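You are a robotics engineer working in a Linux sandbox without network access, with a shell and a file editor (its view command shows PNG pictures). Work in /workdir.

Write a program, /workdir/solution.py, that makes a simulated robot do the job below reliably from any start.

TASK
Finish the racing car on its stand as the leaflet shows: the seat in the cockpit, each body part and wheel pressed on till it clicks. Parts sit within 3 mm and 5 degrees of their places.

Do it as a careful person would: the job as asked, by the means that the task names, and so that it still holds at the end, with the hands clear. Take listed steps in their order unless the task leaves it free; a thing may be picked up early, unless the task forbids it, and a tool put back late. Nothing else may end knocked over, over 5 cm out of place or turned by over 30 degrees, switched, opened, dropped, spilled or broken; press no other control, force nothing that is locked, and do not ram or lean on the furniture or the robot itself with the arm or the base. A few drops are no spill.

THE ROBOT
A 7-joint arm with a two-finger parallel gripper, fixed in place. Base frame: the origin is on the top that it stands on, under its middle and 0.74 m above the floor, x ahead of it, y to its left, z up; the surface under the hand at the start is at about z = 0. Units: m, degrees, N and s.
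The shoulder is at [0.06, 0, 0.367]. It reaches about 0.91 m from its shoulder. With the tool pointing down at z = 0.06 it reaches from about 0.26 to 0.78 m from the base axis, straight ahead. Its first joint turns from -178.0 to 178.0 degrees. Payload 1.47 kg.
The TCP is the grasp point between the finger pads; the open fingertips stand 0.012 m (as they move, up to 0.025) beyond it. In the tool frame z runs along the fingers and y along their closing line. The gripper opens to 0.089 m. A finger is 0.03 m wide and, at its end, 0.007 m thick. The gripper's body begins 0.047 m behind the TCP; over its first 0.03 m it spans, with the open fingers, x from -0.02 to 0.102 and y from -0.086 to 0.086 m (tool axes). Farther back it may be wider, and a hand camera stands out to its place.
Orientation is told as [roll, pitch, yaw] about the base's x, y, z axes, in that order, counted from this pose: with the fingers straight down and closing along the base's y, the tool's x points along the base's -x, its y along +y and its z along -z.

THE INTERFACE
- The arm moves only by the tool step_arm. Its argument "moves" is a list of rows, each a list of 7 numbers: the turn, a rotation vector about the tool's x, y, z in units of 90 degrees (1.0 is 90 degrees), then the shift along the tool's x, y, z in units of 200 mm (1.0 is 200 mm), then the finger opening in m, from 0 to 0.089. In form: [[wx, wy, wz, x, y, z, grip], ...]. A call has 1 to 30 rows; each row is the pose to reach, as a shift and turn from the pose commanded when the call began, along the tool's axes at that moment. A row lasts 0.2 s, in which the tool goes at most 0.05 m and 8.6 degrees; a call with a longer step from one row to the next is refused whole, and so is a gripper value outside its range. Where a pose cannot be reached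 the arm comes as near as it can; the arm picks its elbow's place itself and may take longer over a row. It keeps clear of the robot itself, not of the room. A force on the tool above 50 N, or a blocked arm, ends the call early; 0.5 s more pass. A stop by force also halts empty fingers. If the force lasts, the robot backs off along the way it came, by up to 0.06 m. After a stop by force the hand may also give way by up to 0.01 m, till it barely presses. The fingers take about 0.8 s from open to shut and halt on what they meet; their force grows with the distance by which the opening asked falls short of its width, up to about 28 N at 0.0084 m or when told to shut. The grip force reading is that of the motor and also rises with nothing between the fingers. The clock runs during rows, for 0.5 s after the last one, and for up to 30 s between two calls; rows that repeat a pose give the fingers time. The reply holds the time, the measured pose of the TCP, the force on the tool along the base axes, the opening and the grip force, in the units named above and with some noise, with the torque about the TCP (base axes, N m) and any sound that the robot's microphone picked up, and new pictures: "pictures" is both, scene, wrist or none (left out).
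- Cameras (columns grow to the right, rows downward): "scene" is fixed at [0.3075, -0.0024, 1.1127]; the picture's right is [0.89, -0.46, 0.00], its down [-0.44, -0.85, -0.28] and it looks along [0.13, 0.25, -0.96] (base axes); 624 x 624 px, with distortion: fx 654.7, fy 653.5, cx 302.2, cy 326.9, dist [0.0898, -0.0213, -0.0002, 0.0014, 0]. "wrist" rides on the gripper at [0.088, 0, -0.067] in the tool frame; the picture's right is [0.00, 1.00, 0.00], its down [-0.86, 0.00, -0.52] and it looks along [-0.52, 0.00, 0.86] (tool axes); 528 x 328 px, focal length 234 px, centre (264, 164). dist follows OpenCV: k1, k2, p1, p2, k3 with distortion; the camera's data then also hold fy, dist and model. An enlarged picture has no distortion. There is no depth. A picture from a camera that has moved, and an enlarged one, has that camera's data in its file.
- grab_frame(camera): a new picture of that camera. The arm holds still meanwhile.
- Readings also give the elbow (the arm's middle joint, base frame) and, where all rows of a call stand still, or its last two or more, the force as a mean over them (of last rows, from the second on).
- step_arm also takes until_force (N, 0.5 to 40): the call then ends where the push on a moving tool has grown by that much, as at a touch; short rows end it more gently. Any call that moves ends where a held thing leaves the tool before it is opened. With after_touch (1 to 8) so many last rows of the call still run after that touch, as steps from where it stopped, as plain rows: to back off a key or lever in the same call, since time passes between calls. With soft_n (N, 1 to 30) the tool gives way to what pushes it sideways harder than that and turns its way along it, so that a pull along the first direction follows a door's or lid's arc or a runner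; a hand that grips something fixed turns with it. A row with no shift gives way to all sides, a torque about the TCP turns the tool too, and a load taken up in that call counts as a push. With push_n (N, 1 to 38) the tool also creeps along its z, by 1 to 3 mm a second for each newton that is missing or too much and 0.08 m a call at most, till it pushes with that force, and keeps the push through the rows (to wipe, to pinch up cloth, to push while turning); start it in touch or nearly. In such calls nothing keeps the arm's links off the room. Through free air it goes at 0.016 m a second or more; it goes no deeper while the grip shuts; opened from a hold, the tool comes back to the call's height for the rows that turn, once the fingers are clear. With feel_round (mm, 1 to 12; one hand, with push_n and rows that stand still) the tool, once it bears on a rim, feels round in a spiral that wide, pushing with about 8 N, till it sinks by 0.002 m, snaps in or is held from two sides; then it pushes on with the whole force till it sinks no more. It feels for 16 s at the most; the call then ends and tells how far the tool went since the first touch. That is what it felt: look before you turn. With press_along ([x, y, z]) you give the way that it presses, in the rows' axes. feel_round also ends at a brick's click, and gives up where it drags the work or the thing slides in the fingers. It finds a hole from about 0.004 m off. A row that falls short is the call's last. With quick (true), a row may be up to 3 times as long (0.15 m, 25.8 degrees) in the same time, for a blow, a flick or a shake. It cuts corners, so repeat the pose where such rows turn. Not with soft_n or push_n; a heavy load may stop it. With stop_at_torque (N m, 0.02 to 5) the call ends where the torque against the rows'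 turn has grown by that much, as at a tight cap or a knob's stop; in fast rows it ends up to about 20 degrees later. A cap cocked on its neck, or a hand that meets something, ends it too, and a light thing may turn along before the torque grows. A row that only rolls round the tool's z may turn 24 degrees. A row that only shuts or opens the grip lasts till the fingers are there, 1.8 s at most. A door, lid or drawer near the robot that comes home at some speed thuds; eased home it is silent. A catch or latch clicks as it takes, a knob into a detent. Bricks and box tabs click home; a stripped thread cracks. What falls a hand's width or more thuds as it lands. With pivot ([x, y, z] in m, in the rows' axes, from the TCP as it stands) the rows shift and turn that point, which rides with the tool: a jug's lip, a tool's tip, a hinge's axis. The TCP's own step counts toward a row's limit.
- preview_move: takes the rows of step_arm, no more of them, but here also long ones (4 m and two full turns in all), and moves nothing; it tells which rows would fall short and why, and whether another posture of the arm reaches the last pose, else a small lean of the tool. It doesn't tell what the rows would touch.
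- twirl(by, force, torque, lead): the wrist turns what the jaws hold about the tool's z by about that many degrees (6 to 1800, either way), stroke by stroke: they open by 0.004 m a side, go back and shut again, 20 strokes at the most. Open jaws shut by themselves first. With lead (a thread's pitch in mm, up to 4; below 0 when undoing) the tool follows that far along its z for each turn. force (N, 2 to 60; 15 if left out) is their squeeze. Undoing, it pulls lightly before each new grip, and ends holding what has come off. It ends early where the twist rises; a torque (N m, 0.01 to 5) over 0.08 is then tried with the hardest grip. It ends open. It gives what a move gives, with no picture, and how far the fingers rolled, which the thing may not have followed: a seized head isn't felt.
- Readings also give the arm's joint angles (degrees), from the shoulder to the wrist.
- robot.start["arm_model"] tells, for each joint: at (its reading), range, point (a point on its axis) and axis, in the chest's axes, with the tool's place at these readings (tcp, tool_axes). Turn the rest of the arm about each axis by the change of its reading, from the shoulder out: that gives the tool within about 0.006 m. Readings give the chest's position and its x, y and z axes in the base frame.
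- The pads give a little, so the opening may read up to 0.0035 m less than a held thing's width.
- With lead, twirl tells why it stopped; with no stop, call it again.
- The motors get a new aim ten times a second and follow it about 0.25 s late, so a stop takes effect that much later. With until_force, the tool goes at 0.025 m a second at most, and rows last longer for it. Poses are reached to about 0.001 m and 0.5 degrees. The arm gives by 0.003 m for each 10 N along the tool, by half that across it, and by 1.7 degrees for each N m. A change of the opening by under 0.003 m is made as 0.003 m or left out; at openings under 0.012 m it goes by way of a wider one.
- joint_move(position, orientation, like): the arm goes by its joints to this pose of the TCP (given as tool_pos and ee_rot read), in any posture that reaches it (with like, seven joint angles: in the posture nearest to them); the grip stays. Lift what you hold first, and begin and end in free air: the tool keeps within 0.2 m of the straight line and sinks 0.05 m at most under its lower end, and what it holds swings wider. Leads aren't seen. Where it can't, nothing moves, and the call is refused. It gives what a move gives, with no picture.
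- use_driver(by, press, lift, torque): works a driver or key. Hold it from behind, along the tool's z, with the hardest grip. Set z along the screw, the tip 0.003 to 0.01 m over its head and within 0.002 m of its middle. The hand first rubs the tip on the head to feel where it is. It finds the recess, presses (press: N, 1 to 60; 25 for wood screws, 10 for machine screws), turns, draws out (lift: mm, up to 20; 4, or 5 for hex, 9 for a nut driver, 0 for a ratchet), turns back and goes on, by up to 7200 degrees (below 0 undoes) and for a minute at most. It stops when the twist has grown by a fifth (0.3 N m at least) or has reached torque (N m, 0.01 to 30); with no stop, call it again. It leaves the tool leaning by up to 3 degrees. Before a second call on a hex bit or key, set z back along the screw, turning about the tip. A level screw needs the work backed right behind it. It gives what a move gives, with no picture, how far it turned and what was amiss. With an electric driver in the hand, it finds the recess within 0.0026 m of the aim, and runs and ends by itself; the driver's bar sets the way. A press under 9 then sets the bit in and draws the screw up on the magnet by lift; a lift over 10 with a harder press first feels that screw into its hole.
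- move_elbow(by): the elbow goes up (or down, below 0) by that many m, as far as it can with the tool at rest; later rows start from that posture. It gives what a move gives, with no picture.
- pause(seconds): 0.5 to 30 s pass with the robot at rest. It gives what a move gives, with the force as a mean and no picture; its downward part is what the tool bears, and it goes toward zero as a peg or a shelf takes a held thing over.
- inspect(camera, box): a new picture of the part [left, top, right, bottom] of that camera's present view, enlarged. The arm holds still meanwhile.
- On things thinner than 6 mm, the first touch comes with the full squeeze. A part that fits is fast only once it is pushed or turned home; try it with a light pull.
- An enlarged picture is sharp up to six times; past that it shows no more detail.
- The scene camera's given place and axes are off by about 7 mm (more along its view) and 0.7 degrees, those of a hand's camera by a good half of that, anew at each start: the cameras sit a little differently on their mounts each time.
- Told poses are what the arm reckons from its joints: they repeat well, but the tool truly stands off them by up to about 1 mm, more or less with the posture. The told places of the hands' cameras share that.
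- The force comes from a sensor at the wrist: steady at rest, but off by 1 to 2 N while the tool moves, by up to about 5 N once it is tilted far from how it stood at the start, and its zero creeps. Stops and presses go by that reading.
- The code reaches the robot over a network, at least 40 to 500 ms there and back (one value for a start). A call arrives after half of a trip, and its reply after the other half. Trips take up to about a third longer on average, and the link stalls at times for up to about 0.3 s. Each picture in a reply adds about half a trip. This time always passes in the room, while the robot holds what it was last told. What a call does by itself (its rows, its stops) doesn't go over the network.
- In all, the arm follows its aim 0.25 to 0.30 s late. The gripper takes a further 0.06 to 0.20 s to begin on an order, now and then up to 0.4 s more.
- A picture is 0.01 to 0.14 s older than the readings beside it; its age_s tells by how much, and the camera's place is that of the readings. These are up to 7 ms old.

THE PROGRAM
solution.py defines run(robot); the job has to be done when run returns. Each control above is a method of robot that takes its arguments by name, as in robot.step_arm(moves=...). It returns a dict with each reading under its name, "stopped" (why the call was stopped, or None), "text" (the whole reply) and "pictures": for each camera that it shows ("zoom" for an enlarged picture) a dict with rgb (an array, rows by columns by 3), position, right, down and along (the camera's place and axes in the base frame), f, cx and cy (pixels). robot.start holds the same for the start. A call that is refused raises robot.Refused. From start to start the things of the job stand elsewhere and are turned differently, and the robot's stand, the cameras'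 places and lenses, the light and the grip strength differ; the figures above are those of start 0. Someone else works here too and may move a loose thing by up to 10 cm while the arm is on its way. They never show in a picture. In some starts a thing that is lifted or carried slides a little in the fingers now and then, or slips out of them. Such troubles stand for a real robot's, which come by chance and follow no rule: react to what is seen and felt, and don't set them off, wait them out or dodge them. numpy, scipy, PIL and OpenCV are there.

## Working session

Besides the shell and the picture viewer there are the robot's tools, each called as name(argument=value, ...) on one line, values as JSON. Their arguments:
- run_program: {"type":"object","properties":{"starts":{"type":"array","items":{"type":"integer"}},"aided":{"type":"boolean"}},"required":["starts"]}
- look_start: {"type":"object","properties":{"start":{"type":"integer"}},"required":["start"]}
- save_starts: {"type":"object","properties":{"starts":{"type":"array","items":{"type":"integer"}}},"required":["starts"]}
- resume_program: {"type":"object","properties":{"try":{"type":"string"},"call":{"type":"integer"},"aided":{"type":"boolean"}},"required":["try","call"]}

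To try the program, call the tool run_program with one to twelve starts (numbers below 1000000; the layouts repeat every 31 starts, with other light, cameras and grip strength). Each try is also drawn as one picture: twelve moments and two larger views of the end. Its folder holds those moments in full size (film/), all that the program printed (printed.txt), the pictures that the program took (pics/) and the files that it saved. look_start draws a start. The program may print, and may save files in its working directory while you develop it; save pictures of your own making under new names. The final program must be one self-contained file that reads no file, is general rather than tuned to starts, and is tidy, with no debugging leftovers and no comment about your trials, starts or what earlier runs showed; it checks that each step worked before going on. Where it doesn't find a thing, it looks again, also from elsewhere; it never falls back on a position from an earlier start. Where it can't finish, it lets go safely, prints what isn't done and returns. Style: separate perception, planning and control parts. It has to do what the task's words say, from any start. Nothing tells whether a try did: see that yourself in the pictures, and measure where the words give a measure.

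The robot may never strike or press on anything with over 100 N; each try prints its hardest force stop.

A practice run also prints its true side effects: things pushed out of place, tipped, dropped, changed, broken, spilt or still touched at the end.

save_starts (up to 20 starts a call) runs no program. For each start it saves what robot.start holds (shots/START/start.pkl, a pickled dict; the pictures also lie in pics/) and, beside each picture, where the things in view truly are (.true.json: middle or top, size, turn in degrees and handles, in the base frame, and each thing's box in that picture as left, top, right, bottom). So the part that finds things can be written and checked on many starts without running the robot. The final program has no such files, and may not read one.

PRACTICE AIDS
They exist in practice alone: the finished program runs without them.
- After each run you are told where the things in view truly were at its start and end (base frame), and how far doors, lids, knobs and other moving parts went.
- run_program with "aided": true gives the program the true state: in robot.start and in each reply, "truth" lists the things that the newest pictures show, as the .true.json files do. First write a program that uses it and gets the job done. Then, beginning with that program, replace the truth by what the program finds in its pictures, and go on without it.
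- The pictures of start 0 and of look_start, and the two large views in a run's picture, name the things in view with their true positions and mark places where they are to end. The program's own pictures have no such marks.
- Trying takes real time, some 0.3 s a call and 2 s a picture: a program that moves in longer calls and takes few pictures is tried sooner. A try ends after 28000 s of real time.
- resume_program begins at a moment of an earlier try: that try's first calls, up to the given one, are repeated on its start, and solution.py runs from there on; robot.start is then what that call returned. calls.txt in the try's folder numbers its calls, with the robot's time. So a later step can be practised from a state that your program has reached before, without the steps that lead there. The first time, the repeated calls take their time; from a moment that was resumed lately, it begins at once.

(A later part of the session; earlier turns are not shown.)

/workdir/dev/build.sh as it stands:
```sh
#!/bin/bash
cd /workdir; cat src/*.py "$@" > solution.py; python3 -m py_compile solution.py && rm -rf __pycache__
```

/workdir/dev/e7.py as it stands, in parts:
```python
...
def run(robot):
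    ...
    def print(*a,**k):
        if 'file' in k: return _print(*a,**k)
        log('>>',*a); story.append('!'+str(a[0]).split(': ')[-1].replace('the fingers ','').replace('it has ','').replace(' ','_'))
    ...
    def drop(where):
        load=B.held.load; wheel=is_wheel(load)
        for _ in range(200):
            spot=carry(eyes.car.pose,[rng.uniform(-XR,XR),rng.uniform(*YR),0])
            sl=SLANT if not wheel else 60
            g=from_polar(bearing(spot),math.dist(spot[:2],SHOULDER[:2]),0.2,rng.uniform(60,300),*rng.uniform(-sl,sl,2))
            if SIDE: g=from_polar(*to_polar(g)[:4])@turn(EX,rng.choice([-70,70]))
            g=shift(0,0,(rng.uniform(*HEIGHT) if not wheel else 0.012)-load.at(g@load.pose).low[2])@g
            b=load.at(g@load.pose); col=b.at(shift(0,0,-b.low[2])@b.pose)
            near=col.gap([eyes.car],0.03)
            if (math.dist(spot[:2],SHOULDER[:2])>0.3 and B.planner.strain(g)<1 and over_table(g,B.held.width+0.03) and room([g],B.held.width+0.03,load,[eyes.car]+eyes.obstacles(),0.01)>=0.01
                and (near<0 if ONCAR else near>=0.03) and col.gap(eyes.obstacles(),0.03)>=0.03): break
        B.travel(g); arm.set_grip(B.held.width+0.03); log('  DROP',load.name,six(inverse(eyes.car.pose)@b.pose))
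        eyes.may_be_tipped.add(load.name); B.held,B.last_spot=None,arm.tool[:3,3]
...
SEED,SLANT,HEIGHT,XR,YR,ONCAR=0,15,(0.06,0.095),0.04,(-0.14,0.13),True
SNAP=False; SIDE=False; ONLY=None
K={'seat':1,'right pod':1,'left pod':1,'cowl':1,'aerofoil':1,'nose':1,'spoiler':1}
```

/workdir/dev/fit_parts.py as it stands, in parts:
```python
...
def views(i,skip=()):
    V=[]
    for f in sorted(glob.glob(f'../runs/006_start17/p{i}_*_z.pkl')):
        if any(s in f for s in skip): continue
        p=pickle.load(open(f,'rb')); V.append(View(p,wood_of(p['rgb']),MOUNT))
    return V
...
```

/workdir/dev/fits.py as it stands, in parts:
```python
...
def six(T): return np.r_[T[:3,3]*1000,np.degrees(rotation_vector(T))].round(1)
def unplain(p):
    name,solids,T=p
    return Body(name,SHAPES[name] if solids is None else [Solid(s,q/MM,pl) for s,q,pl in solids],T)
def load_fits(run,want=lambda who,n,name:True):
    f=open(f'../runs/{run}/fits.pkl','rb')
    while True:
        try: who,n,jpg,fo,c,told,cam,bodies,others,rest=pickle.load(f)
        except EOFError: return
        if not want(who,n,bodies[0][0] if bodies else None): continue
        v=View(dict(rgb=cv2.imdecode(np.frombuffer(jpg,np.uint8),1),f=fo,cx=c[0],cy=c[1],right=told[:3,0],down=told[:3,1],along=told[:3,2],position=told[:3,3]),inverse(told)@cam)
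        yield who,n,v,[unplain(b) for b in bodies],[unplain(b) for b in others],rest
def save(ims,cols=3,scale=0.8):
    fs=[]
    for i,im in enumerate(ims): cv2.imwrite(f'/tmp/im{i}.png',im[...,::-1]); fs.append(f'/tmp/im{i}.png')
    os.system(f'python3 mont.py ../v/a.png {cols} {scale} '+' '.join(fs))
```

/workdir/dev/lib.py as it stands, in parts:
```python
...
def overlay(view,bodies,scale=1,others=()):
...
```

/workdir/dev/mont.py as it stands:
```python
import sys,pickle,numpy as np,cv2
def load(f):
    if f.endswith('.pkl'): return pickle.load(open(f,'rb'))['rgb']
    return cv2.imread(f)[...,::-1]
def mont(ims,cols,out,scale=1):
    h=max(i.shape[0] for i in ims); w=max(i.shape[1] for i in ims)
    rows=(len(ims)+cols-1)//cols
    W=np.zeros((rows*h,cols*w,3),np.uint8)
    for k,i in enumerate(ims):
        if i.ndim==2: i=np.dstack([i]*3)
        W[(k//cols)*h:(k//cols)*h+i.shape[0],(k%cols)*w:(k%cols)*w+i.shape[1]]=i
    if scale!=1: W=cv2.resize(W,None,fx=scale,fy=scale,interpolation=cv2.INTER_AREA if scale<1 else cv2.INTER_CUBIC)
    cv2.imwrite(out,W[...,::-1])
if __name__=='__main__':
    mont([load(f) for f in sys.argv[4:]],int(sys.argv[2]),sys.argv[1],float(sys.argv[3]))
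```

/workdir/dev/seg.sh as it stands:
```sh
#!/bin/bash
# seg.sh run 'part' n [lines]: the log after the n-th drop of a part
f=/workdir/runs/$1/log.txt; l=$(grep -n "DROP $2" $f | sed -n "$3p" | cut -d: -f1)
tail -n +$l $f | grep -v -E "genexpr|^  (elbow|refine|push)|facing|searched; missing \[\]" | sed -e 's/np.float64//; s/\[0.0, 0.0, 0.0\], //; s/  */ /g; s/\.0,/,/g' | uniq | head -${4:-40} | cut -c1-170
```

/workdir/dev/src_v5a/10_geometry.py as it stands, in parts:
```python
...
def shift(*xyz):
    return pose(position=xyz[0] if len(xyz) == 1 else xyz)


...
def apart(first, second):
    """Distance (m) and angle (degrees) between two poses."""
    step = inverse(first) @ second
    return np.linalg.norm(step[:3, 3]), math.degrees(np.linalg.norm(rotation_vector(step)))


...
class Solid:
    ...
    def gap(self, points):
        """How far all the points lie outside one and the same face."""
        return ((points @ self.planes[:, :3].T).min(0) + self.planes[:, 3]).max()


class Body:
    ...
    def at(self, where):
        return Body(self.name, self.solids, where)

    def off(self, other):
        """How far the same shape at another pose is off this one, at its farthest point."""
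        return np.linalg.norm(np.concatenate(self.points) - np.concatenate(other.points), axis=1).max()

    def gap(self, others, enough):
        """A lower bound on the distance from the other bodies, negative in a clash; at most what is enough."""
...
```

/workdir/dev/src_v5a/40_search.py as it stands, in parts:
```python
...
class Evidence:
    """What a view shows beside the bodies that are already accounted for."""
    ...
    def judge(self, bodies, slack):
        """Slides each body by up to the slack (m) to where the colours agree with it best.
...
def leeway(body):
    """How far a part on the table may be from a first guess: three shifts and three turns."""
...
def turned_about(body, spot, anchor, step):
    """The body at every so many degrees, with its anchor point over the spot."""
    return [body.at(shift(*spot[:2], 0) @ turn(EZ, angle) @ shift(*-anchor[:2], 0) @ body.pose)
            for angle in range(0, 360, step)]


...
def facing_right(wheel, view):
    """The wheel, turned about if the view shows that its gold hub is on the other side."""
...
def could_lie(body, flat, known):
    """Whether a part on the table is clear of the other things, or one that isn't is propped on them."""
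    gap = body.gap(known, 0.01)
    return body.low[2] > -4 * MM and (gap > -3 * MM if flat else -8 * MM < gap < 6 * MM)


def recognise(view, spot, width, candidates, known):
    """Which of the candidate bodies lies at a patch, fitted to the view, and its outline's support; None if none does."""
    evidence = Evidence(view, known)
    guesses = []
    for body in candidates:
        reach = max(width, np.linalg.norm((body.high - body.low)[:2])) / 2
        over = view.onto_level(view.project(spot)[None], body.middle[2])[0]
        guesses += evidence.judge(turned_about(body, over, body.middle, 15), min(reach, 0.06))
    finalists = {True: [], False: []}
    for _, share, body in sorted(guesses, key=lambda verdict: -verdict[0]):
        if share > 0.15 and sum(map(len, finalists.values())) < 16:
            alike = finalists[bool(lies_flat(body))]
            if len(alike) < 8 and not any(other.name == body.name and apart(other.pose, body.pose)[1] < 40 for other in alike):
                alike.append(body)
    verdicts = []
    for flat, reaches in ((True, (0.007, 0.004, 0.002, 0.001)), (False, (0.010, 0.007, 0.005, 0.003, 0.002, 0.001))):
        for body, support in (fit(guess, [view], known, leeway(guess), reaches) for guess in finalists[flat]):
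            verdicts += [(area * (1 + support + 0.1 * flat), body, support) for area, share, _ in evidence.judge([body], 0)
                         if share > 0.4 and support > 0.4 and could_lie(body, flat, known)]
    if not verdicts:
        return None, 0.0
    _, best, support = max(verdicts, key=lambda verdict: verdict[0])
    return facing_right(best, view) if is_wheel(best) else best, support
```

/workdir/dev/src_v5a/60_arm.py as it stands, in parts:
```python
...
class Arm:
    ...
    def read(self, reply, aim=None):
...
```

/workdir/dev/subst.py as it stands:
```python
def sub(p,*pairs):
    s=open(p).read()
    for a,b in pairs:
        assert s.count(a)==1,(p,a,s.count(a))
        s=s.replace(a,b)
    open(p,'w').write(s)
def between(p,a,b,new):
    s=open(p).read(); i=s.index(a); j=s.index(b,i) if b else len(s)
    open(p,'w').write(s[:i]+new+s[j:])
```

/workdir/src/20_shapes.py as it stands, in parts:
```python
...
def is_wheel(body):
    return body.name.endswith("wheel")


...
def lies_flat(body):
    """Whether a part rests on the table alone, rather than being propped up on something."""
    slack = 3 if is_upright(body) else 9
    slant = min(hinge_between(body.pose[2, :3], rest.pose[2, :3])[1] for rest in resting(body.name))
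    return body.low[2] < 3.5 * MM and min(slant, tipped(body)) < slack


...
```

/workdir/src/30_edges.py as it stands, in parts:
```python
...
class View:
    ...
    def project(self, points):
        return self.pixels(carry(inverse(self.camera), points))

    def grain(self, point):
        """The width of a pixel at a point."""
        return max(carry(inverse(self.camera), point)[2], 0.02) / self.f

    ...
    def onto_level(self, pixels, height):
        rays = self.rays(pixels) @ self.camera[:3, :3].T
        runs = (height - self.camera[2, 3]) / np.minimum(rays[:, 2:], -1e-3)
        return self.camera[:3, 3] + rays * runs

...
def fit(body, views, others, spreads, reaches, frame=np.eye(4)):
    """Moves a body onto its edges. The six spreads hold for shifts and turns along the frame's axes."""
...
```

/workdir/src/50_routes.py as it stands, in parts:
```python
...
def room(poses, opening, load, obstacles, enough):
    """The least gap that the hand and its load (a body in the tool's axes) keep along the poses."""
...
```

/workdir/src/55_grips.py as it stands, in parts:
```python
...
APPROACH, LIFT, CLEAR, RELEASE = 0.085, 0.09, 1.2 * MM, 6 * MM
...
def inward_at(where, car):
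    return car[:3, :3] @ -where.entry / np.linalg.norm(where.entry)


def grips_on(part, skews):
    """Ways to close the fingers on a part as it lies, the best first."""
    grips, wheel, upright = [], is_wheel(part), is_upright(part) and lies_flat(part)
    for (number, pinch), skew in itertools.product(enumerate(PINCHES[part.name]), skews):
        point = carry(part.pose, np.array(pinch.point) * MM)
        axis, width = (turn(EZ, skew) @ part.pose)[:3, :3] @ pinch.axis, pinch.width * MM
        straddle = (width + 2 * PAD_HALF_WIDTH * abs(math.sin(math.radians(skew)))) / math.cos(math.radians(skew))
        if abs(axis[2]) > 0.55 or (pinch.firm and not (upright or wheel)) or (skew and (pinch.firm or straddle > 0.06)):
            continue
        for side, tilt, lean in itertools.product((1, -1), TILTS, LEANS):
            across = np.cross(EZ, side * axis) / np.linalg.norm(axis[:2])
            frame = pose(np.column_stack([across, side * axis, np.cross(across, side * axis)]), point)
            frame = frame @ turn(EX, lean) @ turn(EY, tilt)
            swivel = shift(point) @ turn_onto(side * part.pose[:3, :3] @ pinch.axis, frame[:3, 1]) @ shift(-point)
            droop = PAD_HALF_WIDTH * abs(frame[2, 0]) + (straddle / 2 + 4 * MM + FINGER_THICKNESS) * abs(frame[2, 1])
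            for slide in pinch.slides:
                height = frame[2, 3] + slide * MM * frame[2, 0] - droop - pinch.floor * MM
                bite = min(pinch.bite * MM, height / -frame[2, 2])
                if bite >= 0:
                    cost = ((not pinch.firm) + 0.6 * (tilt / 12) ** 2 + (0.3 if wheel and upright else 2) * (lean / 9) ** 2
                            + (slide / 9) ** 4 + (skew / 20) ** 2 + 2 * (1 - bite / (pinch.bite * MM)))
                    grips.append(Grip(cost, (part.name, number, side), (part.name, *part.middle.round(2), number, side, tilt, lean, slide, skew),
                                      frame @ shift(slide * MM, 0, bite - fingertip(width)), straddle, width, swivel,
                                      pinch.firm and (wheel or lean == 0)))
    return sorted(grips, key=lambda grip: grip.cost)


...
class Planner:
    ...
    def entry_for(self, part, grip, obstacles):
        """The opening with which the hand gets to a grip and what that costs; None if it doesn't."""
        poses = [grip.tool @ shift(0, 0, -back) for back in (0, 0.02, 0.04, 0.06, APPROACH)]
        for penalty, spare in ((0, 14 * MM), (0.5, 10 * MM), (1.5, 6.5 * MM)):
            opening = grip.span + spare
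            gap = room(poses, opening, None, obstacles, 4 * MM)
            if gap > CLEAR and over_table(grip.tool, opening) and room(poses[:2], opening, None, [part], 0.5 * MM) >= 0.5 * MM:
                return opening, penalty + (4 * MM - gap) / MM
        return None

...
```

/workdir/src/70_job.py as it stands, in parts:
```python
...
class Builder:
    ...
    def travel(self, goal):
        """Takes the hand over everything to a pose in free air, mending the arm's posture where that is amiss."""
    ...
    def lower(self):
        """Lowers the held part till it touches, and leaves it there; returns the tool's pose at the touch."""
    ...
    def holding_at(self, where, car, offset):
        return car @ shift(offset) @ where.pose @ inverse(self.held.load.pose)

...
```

View /workdir/v/a.png

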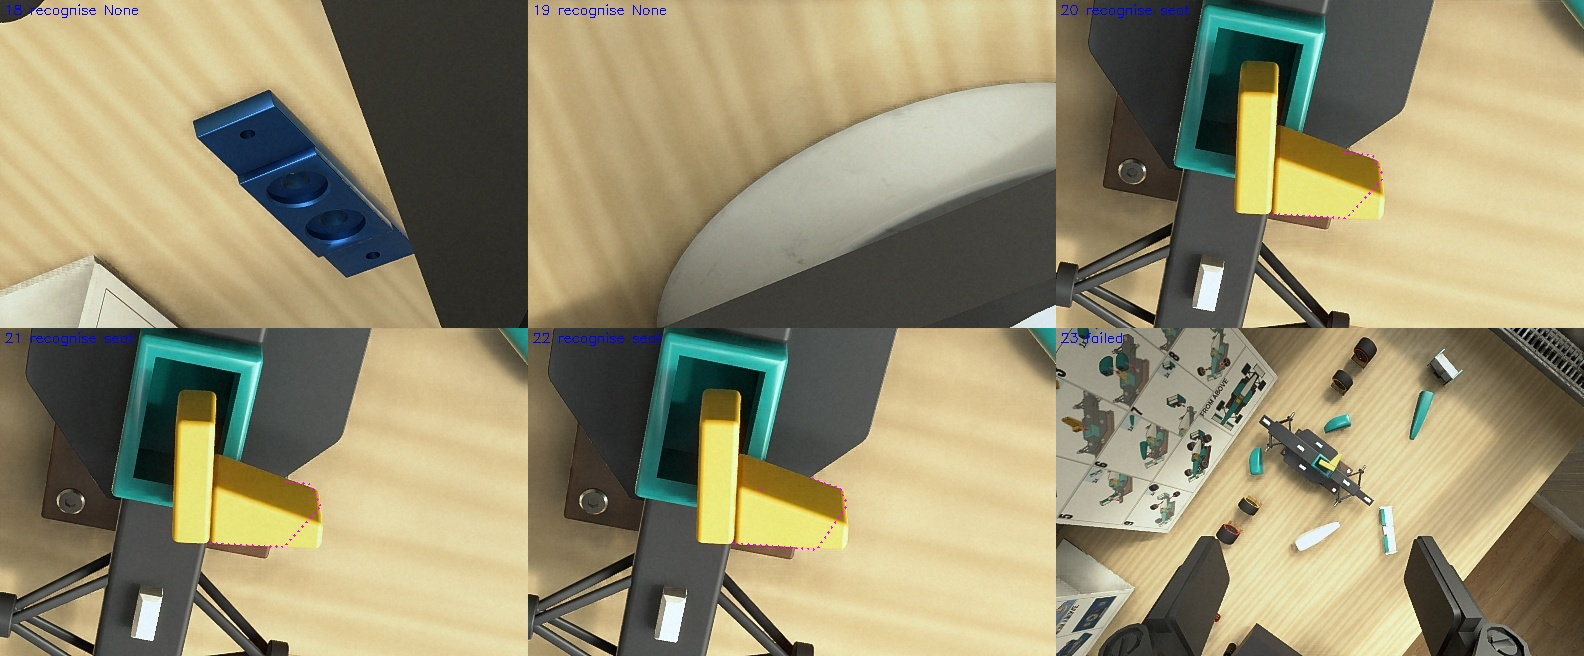

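```bash
cd /workdir; python3 - <<'E'
exec(open('dev/subst.py').read())
s=open('src/40_search.py').read()
i=s.index("def recognise(")
s=s[:i]+'''def landed(body, view, known):
    """The body brought down along the line of sight till it meets one of the other things; None if it meets none."""
    rise = (view.camera[:3, 3] - body.middle) / (view.camera[2, 3] - body.middle[2])
    sinking = (body.at(shift((height - body.low[2]) * rise) @ body.pose) for height in np.arange(0.09, 0.005, -0.003))
    return next((lower for lower in sinking if lower.gap(known, 0) < 0), None)


def distinct(bodies, count):
    """The first so many bodies, leaving out those that are turned much like one before."""
    chosen = []
    for body in bodies:
        if len(chosen) < count and not any(other.name == body.name and apart(other.pose, body.pose)[1] < 40 for other in chosen):
            chosen.append(body)
    return chosen


def recognise(view, spot, width, candidates, known):
    """Which of the candidate bodies lies at a patch, fitted to the view, and its outline's support; None if none does."""
    evidence, verdicts = Evidence(view, known), []
    for body in candidates:
        reach = max(width, np.linalg.norm((body.high - body.low)[:2])) / 2
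        over = view.onto_level(view.project(spot)[None], body.middle[2])[0]
        verdicts += evidence.judge(turned_about(body, over, body.middle, 15), min(reach, 0.06))
    guesses = [body for _, share, body in sorted(verdicts, key=lambda verdict: -verdict[0]) if share > 0.15]
    solid = [other for other in known if other.name != "hand"]
    finalists = (distinct(filter(lies_flat, guesses), 8)
                 + distinct((body for body in guesses if body.low[2] < 0.02 and not lies_flat(body)), 6)
                 + [landed(body, view, solid) for body in distinct((body for body in guesses if body.low[2] > 0.02), 6)])
    verdicts = []
    for guess in filter(None, finalists):
        flat = lies_flat(guess)
        reaches = (0.007, 0.004, 0.002, 0.001) if flat else (0.010, 0.007, 0.005, 0.003, 0.002, 0.001)
        body, support = fit(guess, [view], known, leeway(guess), reaches)
        verdicts += [(area * (1 + support + 0.1 * flat), body, support) for area, share, _ in evidence.judge([body], 0)
                     if share > 0.4 and support > 0.4 and could_lie(body, flat, known)]
    if not verdicts:
        return None, 0.0
    _, best, support = max(verdicts, key=lambda verdict: verdict[0])
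    return facing_right(best, view) if is_wheel(best) else best, support
'''
open('src/40_search.py','w').write(s)
E
cat dev/fits.py; cat dev/lib.py
```

```text
from lib import *
def six(T): return np.r_[T[:3,3]*1000,np.degrees(rotation_vector(T))].round(1)
def unplain(p):
    name,solids,T=p
    return Body(name,SHAPES[name] if solids is None else [Solid(s,q/MM,pl) for s,q,pl in solids],T)
def load_fits(run,want=lambda who,n,name:True):
    f=open(f'../runs/{run}/fits.pkl','rb')
    while True:
        try: who,n,jpg,fo,c,told,cam,bodies,others,rest=pickle.load(f)
        except EOFError: return
        if not want(who,n,bodies[0][0] if bodies else None): continue
        v=View(dict(rgb=cv2.imdecode(np.frombuffer(jpg,np.uint8),1),f=fo,cx=c[0],cy=c[1],right=told[:3,0],down=told[:3,1],along=told[:3,2],position=told[:3,3]),inverse(told)@cam)
        yield who,n,v,[unplain(b) for b in bodies],[unplain(b) for b in others],rest
def save(ims,cols=3,scale=0.8):
    fs=[]
    for i,im in enumerate(ims): cv2.imwrite(f'/tmp/im{i}.png',im[...,::-1]); fs.append(f'/tmp/im{i}.png')
    os.system(f'python3 mont.py ../v/a.png {cols} {scale} '+' '.join(fs))
import glob,pickle,sys,os,time,json,numpy as np,cv2
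np.set_printoptions(precision=3,suppress=True,linewidth=200)
for f in sorted(glob.glob('/workdir/src/*.py')):
    exec(compile(open(f).read(),f,'exec'))
from mont import mont
NAMES={'racing seat':'seat','right side pod':'right pod','left side pod':'left pod','engine cowl':'cowl','front aerofoil':'aerofoil','nose cone':'nose','tail spoiler':'spoiler','yellow-ringed slick tyre':'front wheel','red-ringed slick tyre':'rear wheel'}
def overlay(view,bodies,scale=1,others=()):
    im=cv2.resize(view.rgb.astype(np.uint8),None,fx=scale,fy=scale,interpolation=cv2.INTER_CUBIC)
    for b in bodies:
        if b.name in('hand','stand'):
            for ring,_ in silhouettes(view,b): cv2.polylines(im,[(ring*scale).clip(-3000,3000).astype(np.int32)],True,(0,255,0),1)
            continue
        o=Outline(view,b.solids,inverse(view.camera)@b.pose,[(c.solids,inverse(view.camera)@c.pose) for c in list(bodies)+list(others) if c is not b],4)
        for p in o.pixels: cv2.circle(im,tuple(int(v*16) for v in p*scale*1.0-0.5),12,(255,0,255),-1,8,4)
    return im
def load_pic(f):
    d=json.load(open(f[:-4]+'.json')); d['rgb']=cv2.imread(f)[...,::-1].copy(); return d
```

```bash
cd /workdir/dev; cat > t_rec.py <<'E'
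from fits import *
ims=[]
for run in sys.argv[1:]:
    for who,n,v,bodies,known,(spot,width,cands) in load_fits(run,lambda who,n,name: who=='recognise'):
        if len(cands)<10: continue
        t0=time.time(); b,s=recognise(v,spot,width,[unplain(c) for c in cands],known); old=bodies[0] if bodies else None
        if (b is None)!=(old is None) or (b and (b.name!=old.name or b.off(old)>0.003)) or (b and not lies_flat(b)):
            print(run,n,old and (old.name,six(old.pose)),'->',b and (b.name,six(b.pose),round(s,2),lies_flat(b)),f'{time.time()-t0:.1f}s',flush=True); ims.append(overlay(v,[b] if b else [],others=known))
if ims: save(ims[:16],4,0.75)
E
timeout 400 python3 t_rec.py 044_start20 044_start24 044_start30 | sed 's/np.float64//g; s/array//g; s/  */ /g'
```

```text
044_start20 15 ('seat', ([500.8, 253.1, 21.9, -76.8, 98.3, 99.1])) -> ('seat', ([ 469.7, 292.7, 64.1, -123.4, -9.4, -122.4]), (0.81), np.False_) 1.7s
044_start20 16 ('seat', ([ 497.1, 261.8, 26.9, 98.1, -131.8, -53. ])) -> ('seat', ([ 469.2, 293.2, 64.9, -122.5, -8.9, -122.6]), (0.89), np.False_) 1.7s
044_start20 17 None -> ('seat', ([ 469.9, 293.1, 66.7, -122.9, -9.4, -122.5]), (1.0), np.False_) 1.7s
044_start20 20 ('seat', ([ 498.4, 262. , 27.4, 96. , -131.1, -51.8])) -> ('seat', ([ 469.3, 293.2, 65.2, -123. , -8.7, -122.2]), (0.89), np.False_) 1.8s
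044_start20 21 ('seat', ([ 498. , 261.8, 27.9, 96.9, -131.5, -51.7])) -> ('seat', ([ 469.5, 292.6, 64.7, -122.3, -8.8, -122.7]), (0.88), np.False_) 1.8s
044_start20 22 ('seat', ([473.8, 269.6, 22.6, 103.5, 69.1, 60.1])) -> ('seat', ([ 469.5, 292.6, 64.7, -122.4, -8.9, -122.6]), (0.9), np.False_) 1.8s
044_start24 63 ('cowl', ([403.2, 359. , 11.2, -15. , 80.8, 17.3])) -> ('cowl', ([403.2, 359. , 11.2, -15. , 80.9, 17.3]), (0.78), False) 4.5s
```

View /workdir/v/a.png

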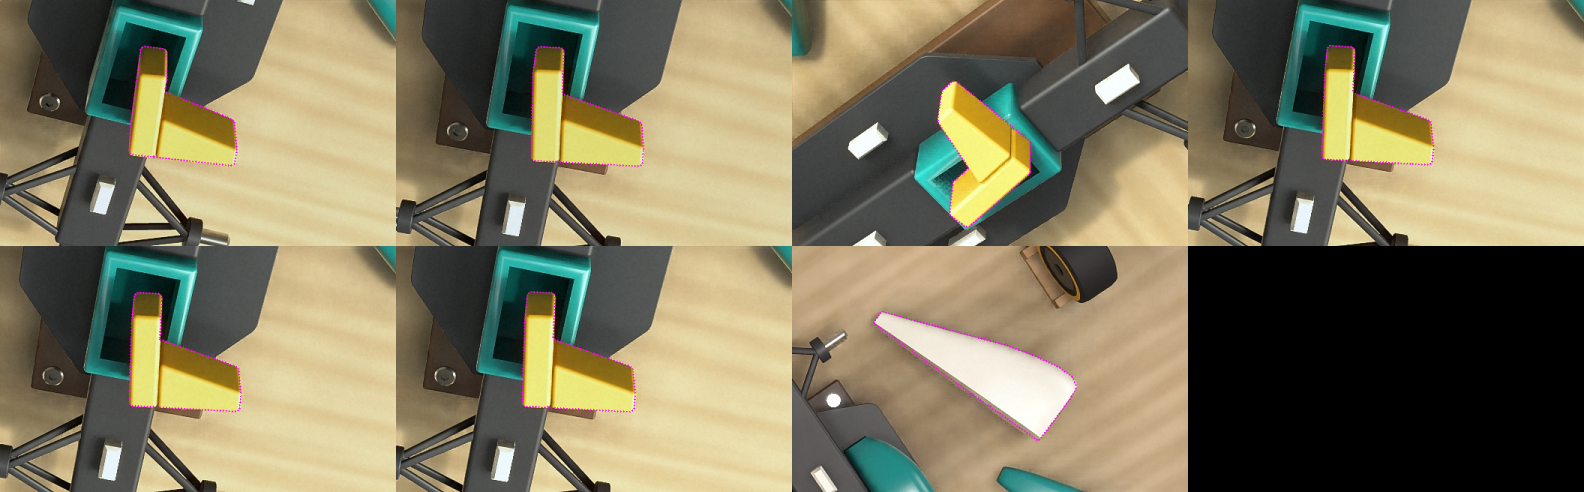

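```bash
cd /workdir; python3 - <<'E'
exec(open('dev/subst.py').read())
sub('dev/e7.py',("        B.travel(g); arm.set_grip","""        if HOVER:
            g=shift(*rng.uniform(-0.002,0.002,2),0)@shift(-rng.uniform(0,0.015)*inward_at(where,eyes.car.pose))@B.holding_at(where,eyes.car.pose,where.hover); b=load.at(g@load.pose)
        B.travel(g); arm.set_grip"""),("SNAP=False;","HOVER=True; SNAP=False;"),("'spoiler':1}","'spoiler':1,'front wheel':1,'rear wheel':1}"),("for _ in range(200):","for _ in range(0 if HOVER else 200):"))
E
dev/build.sh dev/hooks.py dev/e7.py
```

```text
(no output)
```

run_program(starts=[20,1], aided=true)

```text
start 20: the program ran to its end; ended at 456 s after 346 calls; force stops 0; side effects: none; picture: runs/045_start20/film.png
truly, at the start (base frame, m): racing seat middle [0.33, 0.296, 0.018], turned 70.0 degrees; front aerofoil middle [0.447, 0.099, 0.008], turned 45.0 degrees; nose cone middle [0.682, 0.199, 0.009], turned -69.0 degrees; left side pod middle [0.391, 0.424, 0.012], turned -48.0 degrees; right side pod middle [0.561, 0.333, 0.012], turned 53.0 degrees; engine cowl middle [0.345, 0.217, 0.018], turned -116.0 degrees; tail spoiler middle [0.783, 0.224, 0.021], turned 79.0 degrees; yellow-ringed slick tyre middle [0.306, 0.375, 0.024], turned 0.0 degrees; red-ringed slick tyre middle [0.23, 0.375, 0.024], turned 0.0 degrees; yellow-ringed slick tyre middle [0.634, 0.375, 0.024], turned 0.0 degrees; red-ringed slick tyre middle [0.71, 0.375, 0.024], turned 0.0 degrees; car leaflet middle [0.352, 0.585, 0.133], turned 1.0 degrees
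truly, at the end (base frame, m): racing seat middle [0.47, 0.3, 0.064], turned 0.0 degrees; front aerofoil middle [0.447, 0.099, 0.008], turned 45.0 degrees; nose cone middle [0.682, 0.199, 0.009], turned -69.0 degrees; left side pod middle [0.391, 0.424, 0.012], turned -48.0 degrees; right side pod middle [0.561, 0.333, 0.012], turned 53.0 degrees; engine cowl middle [0.345, 0.217, 0.018], turned -116.0 degrees; tail spoiler middle [0.783, 0.224, 0.021], turned 79.0 degrees; yellow-ringed slick tyre middle [0.306, 0.375, 0.024], turned 0.0 degrees; red-ringed slick tyre middle [0.23, 0.375, 0.024], turned 0.0 degrees; yellow-ringed slick tyre middle [0.634, 0.375, 0.024], turned 0.0 degrees; red-ringed slick tyre middle [0.71, 0.375, 0.024], turned 0.0 degrees
seat | 0 | 3p !been_moved 3p !missed_it 3p !missed_it 3p !missed_it 3p !missed_it 3p !missed_it 3p !missed_it !there_is_no_good_approach 3p !missed_it 3p !missed_it 3p !been_moved 3p !missed_it FAILED

start 1: the program ran to its end; ended at 842 s after 630 calls; force stops 0; side effects: none; picture: runs/045_start1/film.png
truly, at the start (base frame, m): racing seat middle [0.363, 0.058, 0.018], turned 165.0 degrees; front aerofoil middle [0.114, 0.524, 0.008], turned 120.0 degrees; nose cone middle [0.577, 0.252, 0.009], turned 10.0 degrees; left side pod middle [0.286, 0.301, 0.012], turned 142.0 degrees; right side pod middle [0.508, 0.271, 0.012], turned -119.0 degrees; engine cowl middle [0.513, 0.128, 0.018], turned -24.0 degrees; tail spoiler middle [0.744, 0.202, 0.021], turned 102.0 degrees; yellow-ringed slick tyre middle [0.256, 0.375, 0.024], turned 0.0 degrees; red-ringed slick tyre middle [0.18, 0.375, 0.024], turned 0.0 degrees; yellow-ringed slick tyre middle [0.584, 0.375, 0.024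], turned 0.0 degrees; red-ringed slick tyre middle [0.66, 0.375, 0.024], turned 0.0 degrees
truly, at the end (base frame, m): racing seat middle [0.42, 0.299, 0.056], turned 0.0 degrees; front aerofoil middle [0.42, 0.183, 0.041], turned 0.0 degrees; nose cone middle [0.447, 0.219, 0.061], turned 172.0 degrees; left side pod middle [0.392, 0.333, 0.046], turned 0.0 degrees; right side pod middle [0.449, 0.333, 0.046], turned 0.0 degrees; engine cowl middle [0.42, 0.372, 0.068], turned 0.0 degrees; tail spoiler middle [0.744, 0.202, 0.021], turned 102.0 degrees; yellow-ringed slick tyre middle [0.256, 0.375, 0.024], turned 0.0 degrees; red-ringed slick tyre middle [0.18, 0.375, 0.024], turned 0.0 degrees; yellow-ringed slick tyre middle [0.584, 0.375, 0.024], turned 0.0 degrees; red-ringed slick tyre middle [0.66, 0.375, 0.024], turned 0.0 degrees
seat | 3 >0/3 0
right side pod | 1 >0/4 0
left side pod | 1 >0/4 0
engine cowl | 0p >0/0 0
front aerofoil | !been_moved !been_moved !been_moved !been_moved !been_moved !been_moved 0p >0/0 0
nose cone | 0 | !no_grip_is_to_be_had !no_grip_is_to_be_had !no_grip_is_to_be_had !no_grip_is_to_be_had !no_grip_is_to_be_had FAILED
```

```bash
cd /workdir; dev/seg.sh 045_start20 seat 1 36 | grep -v travel; dev/seg.sh 045_start1 aerofoil 1 26| grep -v travel;  dev/seg.sh 045_start1 nose 1 16| grep -v travel
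```

```text
 DROP seat [ 0.43 -15.62 69.77 0. 0. 0. ]
== seat True call 52 t 61.8
 rec#15 [0.472, 0.301, 0.015] ('seat', [0.4702, 0.3154, 0.0613], -177.6, 0.5, 1.0)
 pick seat ((1, 1, -12, 0, 0, 0), 0.0338, False)
 fit#16 refine seat sup 0.71 moved [ 0.25 1.92 -3.31 5.3 2.94 -0.01]
 pick seat ((1, 1, -12, 0, 0, 0), 0.0338, False)
 close_on (1, 1, -12, 0, 0, 0) 0.0198
 fit#17 refine seat sup 0.73 moved [ 0.1 -3.07 -1.58 -12.03 1.3 -0.16]
 opening 0.034
>> seat: it has been moved
 pick seat ((2, -1, 24, 0, 9, 0), 0.0338, False)
 fit#18 refine seat sup 0.96 moved [ 0.13 0.89 -0.78 -4.45 -2.09 0.88]
 pick seat ((1, 1, -12, 0, 0, 0), 0.0338, False)
 fit#19 refine seat sup 0.98 moved [-0.11 -0.08 -1.44 0.42 0.51 0.13]
 pick seat ((1, -1, 12, 0, 0, 0), 0.0338, False)
 fit#20 refine seat sup 0.98 moved [-0.02 -0.38 0.7 -1.69 -0.44 -0.2 ]
 pick seat ((1, 1, -12, 0, 0, 0), 0.0338, False)
 fit#21 refine seat sup 0.98 moved [-0.12 -0.5 0.39 1.17 0.85 -0.11]
 pick seat ((1, 1, -12, 0, 9, 0), 0.0338, False)
 close_on (1, 1, -12, 0, 9, 0) 0.0198
 fit#22 refine seat sup 0.90 moved [ 0.18 -2.07 0.19 0.87 -0.64 -0.3 ]
 opening 0.036
>> seat: the fingers missed it
 pick seat ((1, -1, 12, 0, 0, 0), 0.0338, False)
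 fit#23 refine seat sup 0.98 moved [-0.02 2.92 0.21 -1.16 -0.66 0.46]
 pick seat ((1, -1, 12, 0, 0, 0), 0.0338, False)
 close_on (1, -1, 12, 0, 0, 0) 0.0198
 fit#24 refine seat sup 0.98 moved [-0.07 0.05 -0.39 -0.54 -0.36 -0.23]
 opening 0.036
 DROP aerofoil [ -1.26 -131.8 50.16 0. 0. 0. ]
== front aerofoil True call 446 t 587.8
 rec#99 [0.43, 0.182, 0.015] ('aerofoil', [0.4196, 0.1815, 0.0141], -1.3, -1, 0.82)
 pick aerofoil ((3, -1, -36, 0, -9, 0), 0.0426, [-0.005, -0.03, 0.002], False)
 fit#100 refine aerofoil sup 0.07 moved [ 8.78 -4.41 -0.07 0. 0.73 -3.8 ]
 rec#101 [0.42, 0.182, 0.007] None
>> front aerofoil: it has been moved
 rec#102 [0.43, 0.182, 0.015] ('aerofoil', [0.4195, 0.1817, 0.0142], -1.3, -1, 0.82)
 pick aerofoil ((3, -1, -36, 0, -9, 0), 0.0426, [-0.005, -0.03, 0.002], False)
 fit#103 refine aerofoil sup 0.06 moved [ 8.42 -4.11 -0.08 0. 0.09 -3.34]
 rec#104 [0.42, 0.182, 0.008] None
>> front aerofoil: it has been moved
 rec#105 [0.43, 0.182, 0.015] ('aerofoil', [0.4198, 0.1817, 0.0142], -1.3, -1, 0.82)
 pick aerofoil ((3, -1, -36, 0, -9, 0), 0.0426, [-0.005, -0.03, 0.002], False)
 fit#106 refine aerofoil sup 0.07 moved [ 8.25 -4.31 -0.07 -0.01 0.5 -3.59]
 rec#107 [0.42, 0.182, 0.008] None
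>> front aerofoil: it has been moved
 rec#108 [0.43, 0.182, 0.015] ('aerofoil', [0.4191, 0.1818, 0.0142], -1.3, -1, 0.81)
 pick aerofoil ((3, -1, -36, 0, -9, 0), 0.0426, [-0.005, -0.03, 0.002], False)
 DROP nose [ 0.07 -94.28 74.88 0. 0. 0. ]
== nose cone True call 593 t 794.7
 rec#132 [0.444, 0.235, 0.015] ('nose', [0.4415, 0.2192, 0.06], -1.5, -0.82, 0.94)
 pick nose None
>> nose cone: no grip is to be had
 rec#133 [0.452, 0.221, 0.015] ('nose', [0.4406, 0.2198, 0.0695], -1.1, -0.68, 0.98)
 pick nose None
>> nose cone: no grip is to be had
 forgot front wheel 134
 rec#135 [0.426, 0.25, 0.015] ('nose', [0.4306, 0.2552, 0.0202], -0.4, -0.62, 0.93)
 rec#136 [0.425, 0.243, 0.015] None
 rec#137 [0.249, 0.382, 0.015] ('front wheel', [0.2557, 0.377, 0.0217], 179.8, 1, 0.95)
 pick nose None
```

```bash
cd /workdir/dev; r=../runs/045_start20; s=../runs/045_start1; python3 mont.py ../v/a.png 4 0.75 $r/o015.jpg $r/o017.jpg $r/o022.jpg $r/o024.jpg $s/o099.jpg $s/o100.jpg $s/o101.jpg $s/o132.jpg $s/o133.jpg $s/o134.jpg $s/o135.jpg $s/o137.jpg; grep -A3 "close_on" $r/log.txt | grep call | head -5
```

```text
(no output)
```

View /workdir/v/a.png

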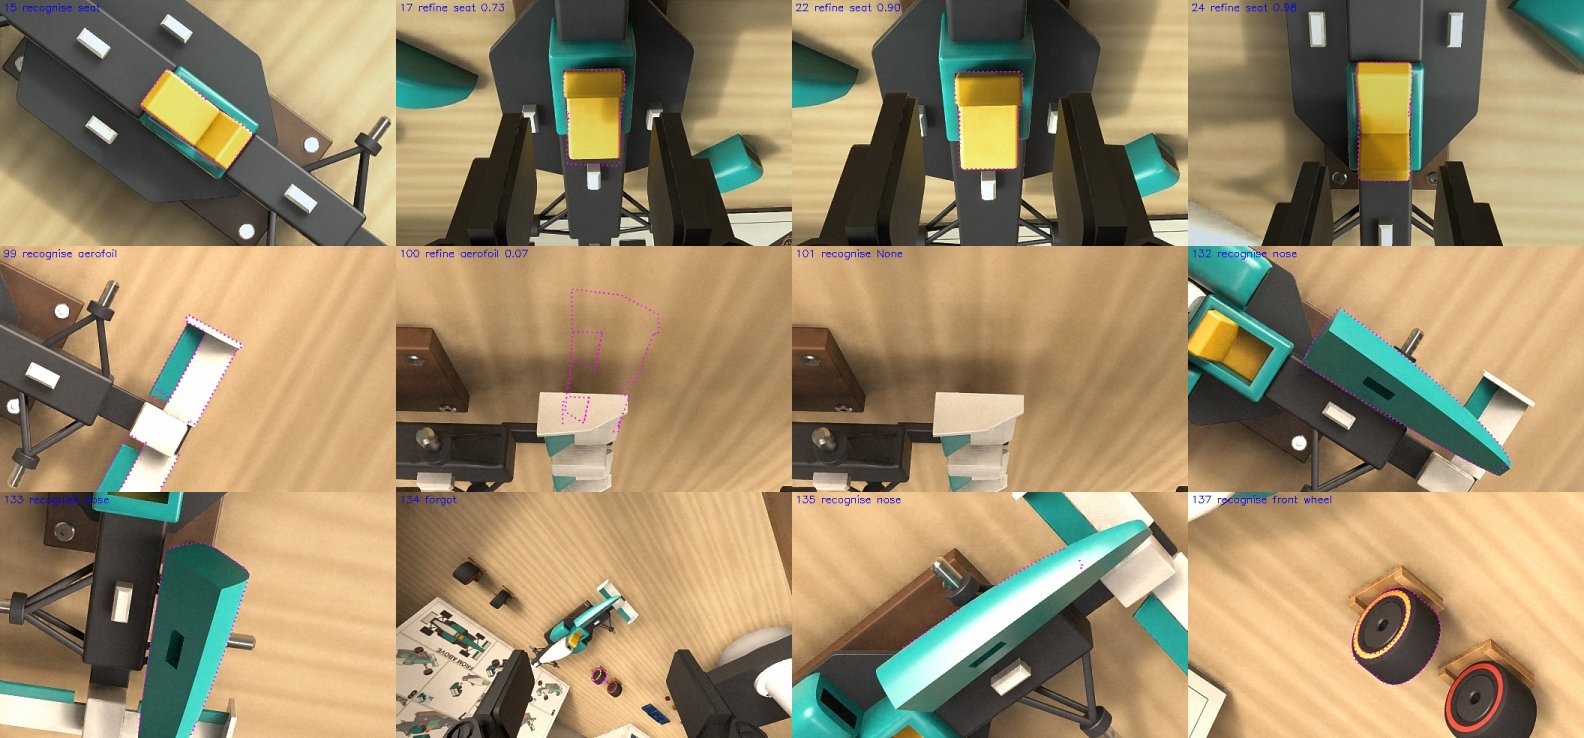

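```bash
cd /workdir; python3 - <<'E'
exec(open('dev/subst.py').read())
sub('src/55_grips.py',("abs(axis[2]) > 0.55","abs(axis[2]) > 0.75"),
("""        poses = [grip.tool @ shift(0, 0, -back) for back in (0, 0.02, 0.04, 0.06, APPROACH)]
""","""        if room([grip.tool], grip.span, None, obstacles, CLEAR) < CLEAR:
            return None
        poses = [grip.tool @ shift(0, 0, -back) for back in (0, 0.02, 0.04, 0.06, APPROACH)]
"""))
E
cd dev; cat > t_rec1.py <<'E'
from fits import *
import lib
_fit=fit
def f2(body,views,known,*a):
    b,s=_fit(body,views,known,*a); v=Evidence(views[0],known).judge([b],0)
    print('  ',body.name,f'{body.low[2]*1000:.0f}',lies_flat(body),six(b.pose),f'{s:.2f}',v and f'{v[0][0]:.0f} {v[0][1]:.2f}',could_lie(b,lies_flat(body),known)); return b,s
lib.fit=f2
for who,n,v,bodies,known,(spot,width,cands) in load_fits(sys.argv[1],lambda who,n,name: who=='recognise' and str(n) in sys.argv[2:]):
    print(n); b,s=recognise(v,spot,width,[unplain(c) for c in cands],known); print(b and six(b.pose))
E
timeout 100 python3 t_rec1.py 045_start1 99 135 | sed 's/  */ /g'
```

```text
99
 aerofoil -0 True [419.6 181.5 14.1 2.1 178.9 3.4] 0.81 1901 0.85 True
 aerofoil -0 True [419.7 181.1 0.1 -0.1 -0. -1.5] 0.48 1818 0.88 True
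 aerofoil 0 True [416.4 180.9 12.3 -73.6 3.9 0.6] 0.65 1050 0.70 False
 aerofoil -0 True [419.8 182.2 13.8 166.8 -2.1 -0.3] 0.46 17 0.01 True
 aerofoil -0 True [419.3 170.5 0. -0. -0. 177.6] 0.08 330 0.15 True
 aerofoil -0 True [383. 170.4 -0. 0. 0. 40.1] 0.10 331 0.33 True
 aerofoil -0 True [ 384.3 168.1 13.6 68.1 -164.4 -6.3] 0.09 293 0.29 True
 aerofoil -0 True [423.6 219.8 0. -0. 0. -85.5] 0.20 77 0.08 False
 aerofoil 0 False [421. 183.9 34.6 -2.5 0.1 -1.4] 1.00 1785 0.91 True
 aerofoil -0 False [420.7 183.2 41.7 2. 177. 29.9] 0.72 1663 0.77 False
 aerofoil -0 False [421. 184. 35. -2.3 0. -1.4] 1.00 1779 0.91 True
 aerofoil 0 False [ 421.3 184.3 40.2 -2.5 -172.6 6.5] 0.89 1778 0.88 False
 aerofoil 0 False [ 420.9 184.8 45.9 -2.2 -179.5 8.5] 0.89 1766 0.88 True
 aerofoil 0 False [ 422.4 184.8 46.2 -2.7 -166.3 7.3] 0.87 1759 0.88 True
 aerofoil 39 False [421. 184. 35.2 -2.3 0.1 -1.4] 0.99 1777 0.91 True
 aerofoil 36 False [ 421.1 184.9 46.6 -2.2 -179. 8.7] 0.89 1759 0.88 True
 aerofoil 36 False [421.2 183. 41.4 -33.6 2.6 -0.9] 0.65 1580 0.75 True
 aerofoil 39 False [ 421.9 185. 61.9 -177.2 2.5 2.3] 0.51 115 0.06 False
 aerofoil 36 False [360.7 184.7 28.2 -3.8 -5.9 -0.9] 0.71 559 0.57 True
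 aerofoil 33 False [359.3 183.7 20.9 -0.3 163.1 -2.4] 0.83 627 0.66 False
[419.6 181.5 14.1 2.1 178.9 3.4]
135
 nose 0 True [421.7 253.7 -0. -0. -0. -1.7] 1.00 1073 0.57 False
 nose -0 True [ 423.5 251.5 15.7 0.8 -179.4 -6.1] 1.00 1081 0.57 False
 nose -0 True [425.4 263.1 15.7 175.6 -14.6 0.2] 0.69 1051 0.57 False
 nose -0 True [ 434.1 262.4 11.4 -128. 12.7 121.3] 0.74 919 0.54 False
 nose -0 True [430.2 234.5 11.4 -3.8 -93.4 -8.8] 0.92 916 0.52 False
 nose 0 True [423.7 264.8 0. 0. -0. 169. ] 0.65 1019 0.56 False
 nose -0 True [417.5 234. 11.4 3.5 93.3 1.8] 1.00 893 0.52 False
 nose -0 True [420.3 260.5 11.4 124.7 -7. 117.1] 0.81 869 0.51 False
 nose 0 False [419. 246.9 9.4 5.5 60.3 2.4] 0.95 1054 0.57 False
 nose -0 False [ 431.4 261.5 15.8 -155.8 15.6 84.8] 0.79 1001 0.56 False
 nose -0 False [431.8 232.8 38.7 29.4 156.6 62.9] 0.79 942 0.57 False
 nose 0 False [437. 232.1 25.4 15.8 -85.2 -46.6] 0.78 838 0.52 False
 nose 0 False [426.6 251.5 13.3 42.2 -1.3 -18. ] 0.81 1022 0.59 False
 nose -0 False [ 430.6 255.1 20.2 0.2 -128.1 -1.5] 0.93 1025 0.58 True
 nose 54 False [440.9 227.5 51.6 -12.8 30.3 1.7] 0.78 928 0.59 False
 nose 54 False [440.7 219.2 65.2 16.3 96.4 8.6] 0.99 909 0.63 True
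 nose 54 False [454. 217.9 63.4 5.5 -82.2 -21. ] 0.61 868 0.61 True
 nose 54 False [ 443.3 228.5 55.8 -5.9 -158.5 -3.7] 0.53 965 0.61 False
 nose 54 False [442.7 244.8 62.6 178.6 -15.6 13. ] 0.43 862 0.55 True
 nose 51 False [ 456.6 261.7 60. -106.2 -1.4 135.5] 0.42 673 0.55 False
[ 430.6 255.1 20.2 0.2 -128.1 -1.5]
```

```bash
cd /workdir; python3 - <<'E'
exec(open('dev/subst.py').read())
sub('src/40_search.py',("""        verdicts += [(area * (1 + support + 0.1 * flat), body, support) for area, share, _ in evidence.judge([body], 0)
""","""        weight = (1 + support + 0.1 * flat) / view.grain(body.middle) ** 2
        verdicts += [(area * weight, body, support) for area, share, _ in evidence.judge([body], 0)
"""))
E
cd dev; timeout 400 python3 t_rec.py 045_start1 043_start25 | sed 's/np.float64//g; s/array//g; s/  */ /g'; ./build.sh dev/hooks.py dev/e7.py
```

```text
045_start1 82 ('cowl', ([425.2, 383.3, 59. , -1.3, 23. , -1.7])) -> ('cowl', ([425.2, 383.3, 59. , -1.3, 23. , -1.7]), (0.99), np.False_) 5.0s
045_start1 99 ('aerofoil', ([419.6, 181.5, 14.1, 2.1, 178.9, 3.4])) -> ('aerofoil', ([421. , 183.9, 34.6, -2.5, 0.1, -1.4]), (1.0), np.False_) 3.3s
045_start1 102 ('aerofoil', ([419.5, 181.7, 14.2, 2.1, 178.9, 4.8])) -> ('aerofoil', ([420.9, 184. , 35.1, -2.4, 0.2, -1.4]), (1.0), np.False_) 3.2s
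045_start1 105 ('aerofoil', ([419.8, 181.7, 14.2, 2.1, 178.8, 4.8])) -> ('aerofoil', ([421.3, 184. , 35.1, -2.3, 0.2, -1.4]), (1.0), np.False_) 3.0s
045_start1 108 ('aerofoil', ([419.1, 181.8, 14.2, 2.1, 178.7, 5.5])) -> ('aerofoil', ([420.8, 184. , 35.5, -2.2, 0.3, -1.4]), (1.0), np.False_) 3.0s
045_start1 111 ('aerofoil', ([419.5, 181.8, 14.2, 2.2, 179. , 4.8])) -> ('aerofoil', ([421. , 184.1, 34.7, -2.5, 0.3, -1.4]), (1.0), np.False_) 3.1s
045_start1 114 ('aerofoil', ([419.4, 181.6, 14.2, 2.2, 179. , 4.6])) -> ('aerofoil', ([420.9, 183.9, 34.8, -2.4, 0.1, -1.4]), (1.0), np.False_) 3.1s
045_start1 117 ('aerofoil', ([419.7, 181.7, 14.2, 2.1, 178.8, 4.9])) -> ('aerofoil', ([421.2, 184. , 35.3, -2.3, 0.3, -1.4]), (1.0), np.False_) 3.1s
045_start1 119 ('aerofoil', ([420.1, 184.1, 34.4, -1.6, -0.2, -1.3])) -> ('aerofoil', ([420.1, 184.2, 34.4, -1.4, -0.2, -1.3]), (0.97), np.False_) 3.0s
045_start1 132 ('nose', ([441.5, 219.2, 60. , 4.3, 145.6, 7.2])) -> ('nose', ([440.9, 218.6, 71.5, 6.8, 133.2, 11.6]), (1.0), np.False_) 3.1s
045_start1 133 ('nose', ([440.6, 219.8, 69.5, 4.5, 132.8, 6.9])) -> ('nose', ([440.6, 219.8, 69.4, 4.5, 132.7, 6.8]), (1.0), np.False_) 2.8s
045_start1 135 ('nose', ([ 430.6, 255.2, 20.2, 0.2, -128.1, -1.5])) -> ('nose', ([440.7, 219.2, 65.2, 16.3, 96.4, 8.6]), (0.99), np.False_) 3.1s
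045_start1 139 ('nose', ([441.5, 219.1, 64.2, 4.3, 139.7, 7. ])) -> ('nose', ([441. , 219. , 71.5, 6.2, 133.3, 10.4]), (1.0), np.False_) 3.1s
045_start1 141 ('nose', ([440.3, 219.9, 69.8, 4.7, 133.3, 6.7])) -> ('nose', ([440.3, 220.1, 70.3, 4.7, 133.6, 6.8]), (0.99), np.False_) 2.9s
043_start25 174 ('nose', ([399.1, 89.2, 16.3, 36.4, 165.4, 6.8])) -> ('nose', ([399.1, 89.2, 16.3, 36.4, 165.4, 6.9]), (1.0), False) 2.7s
```

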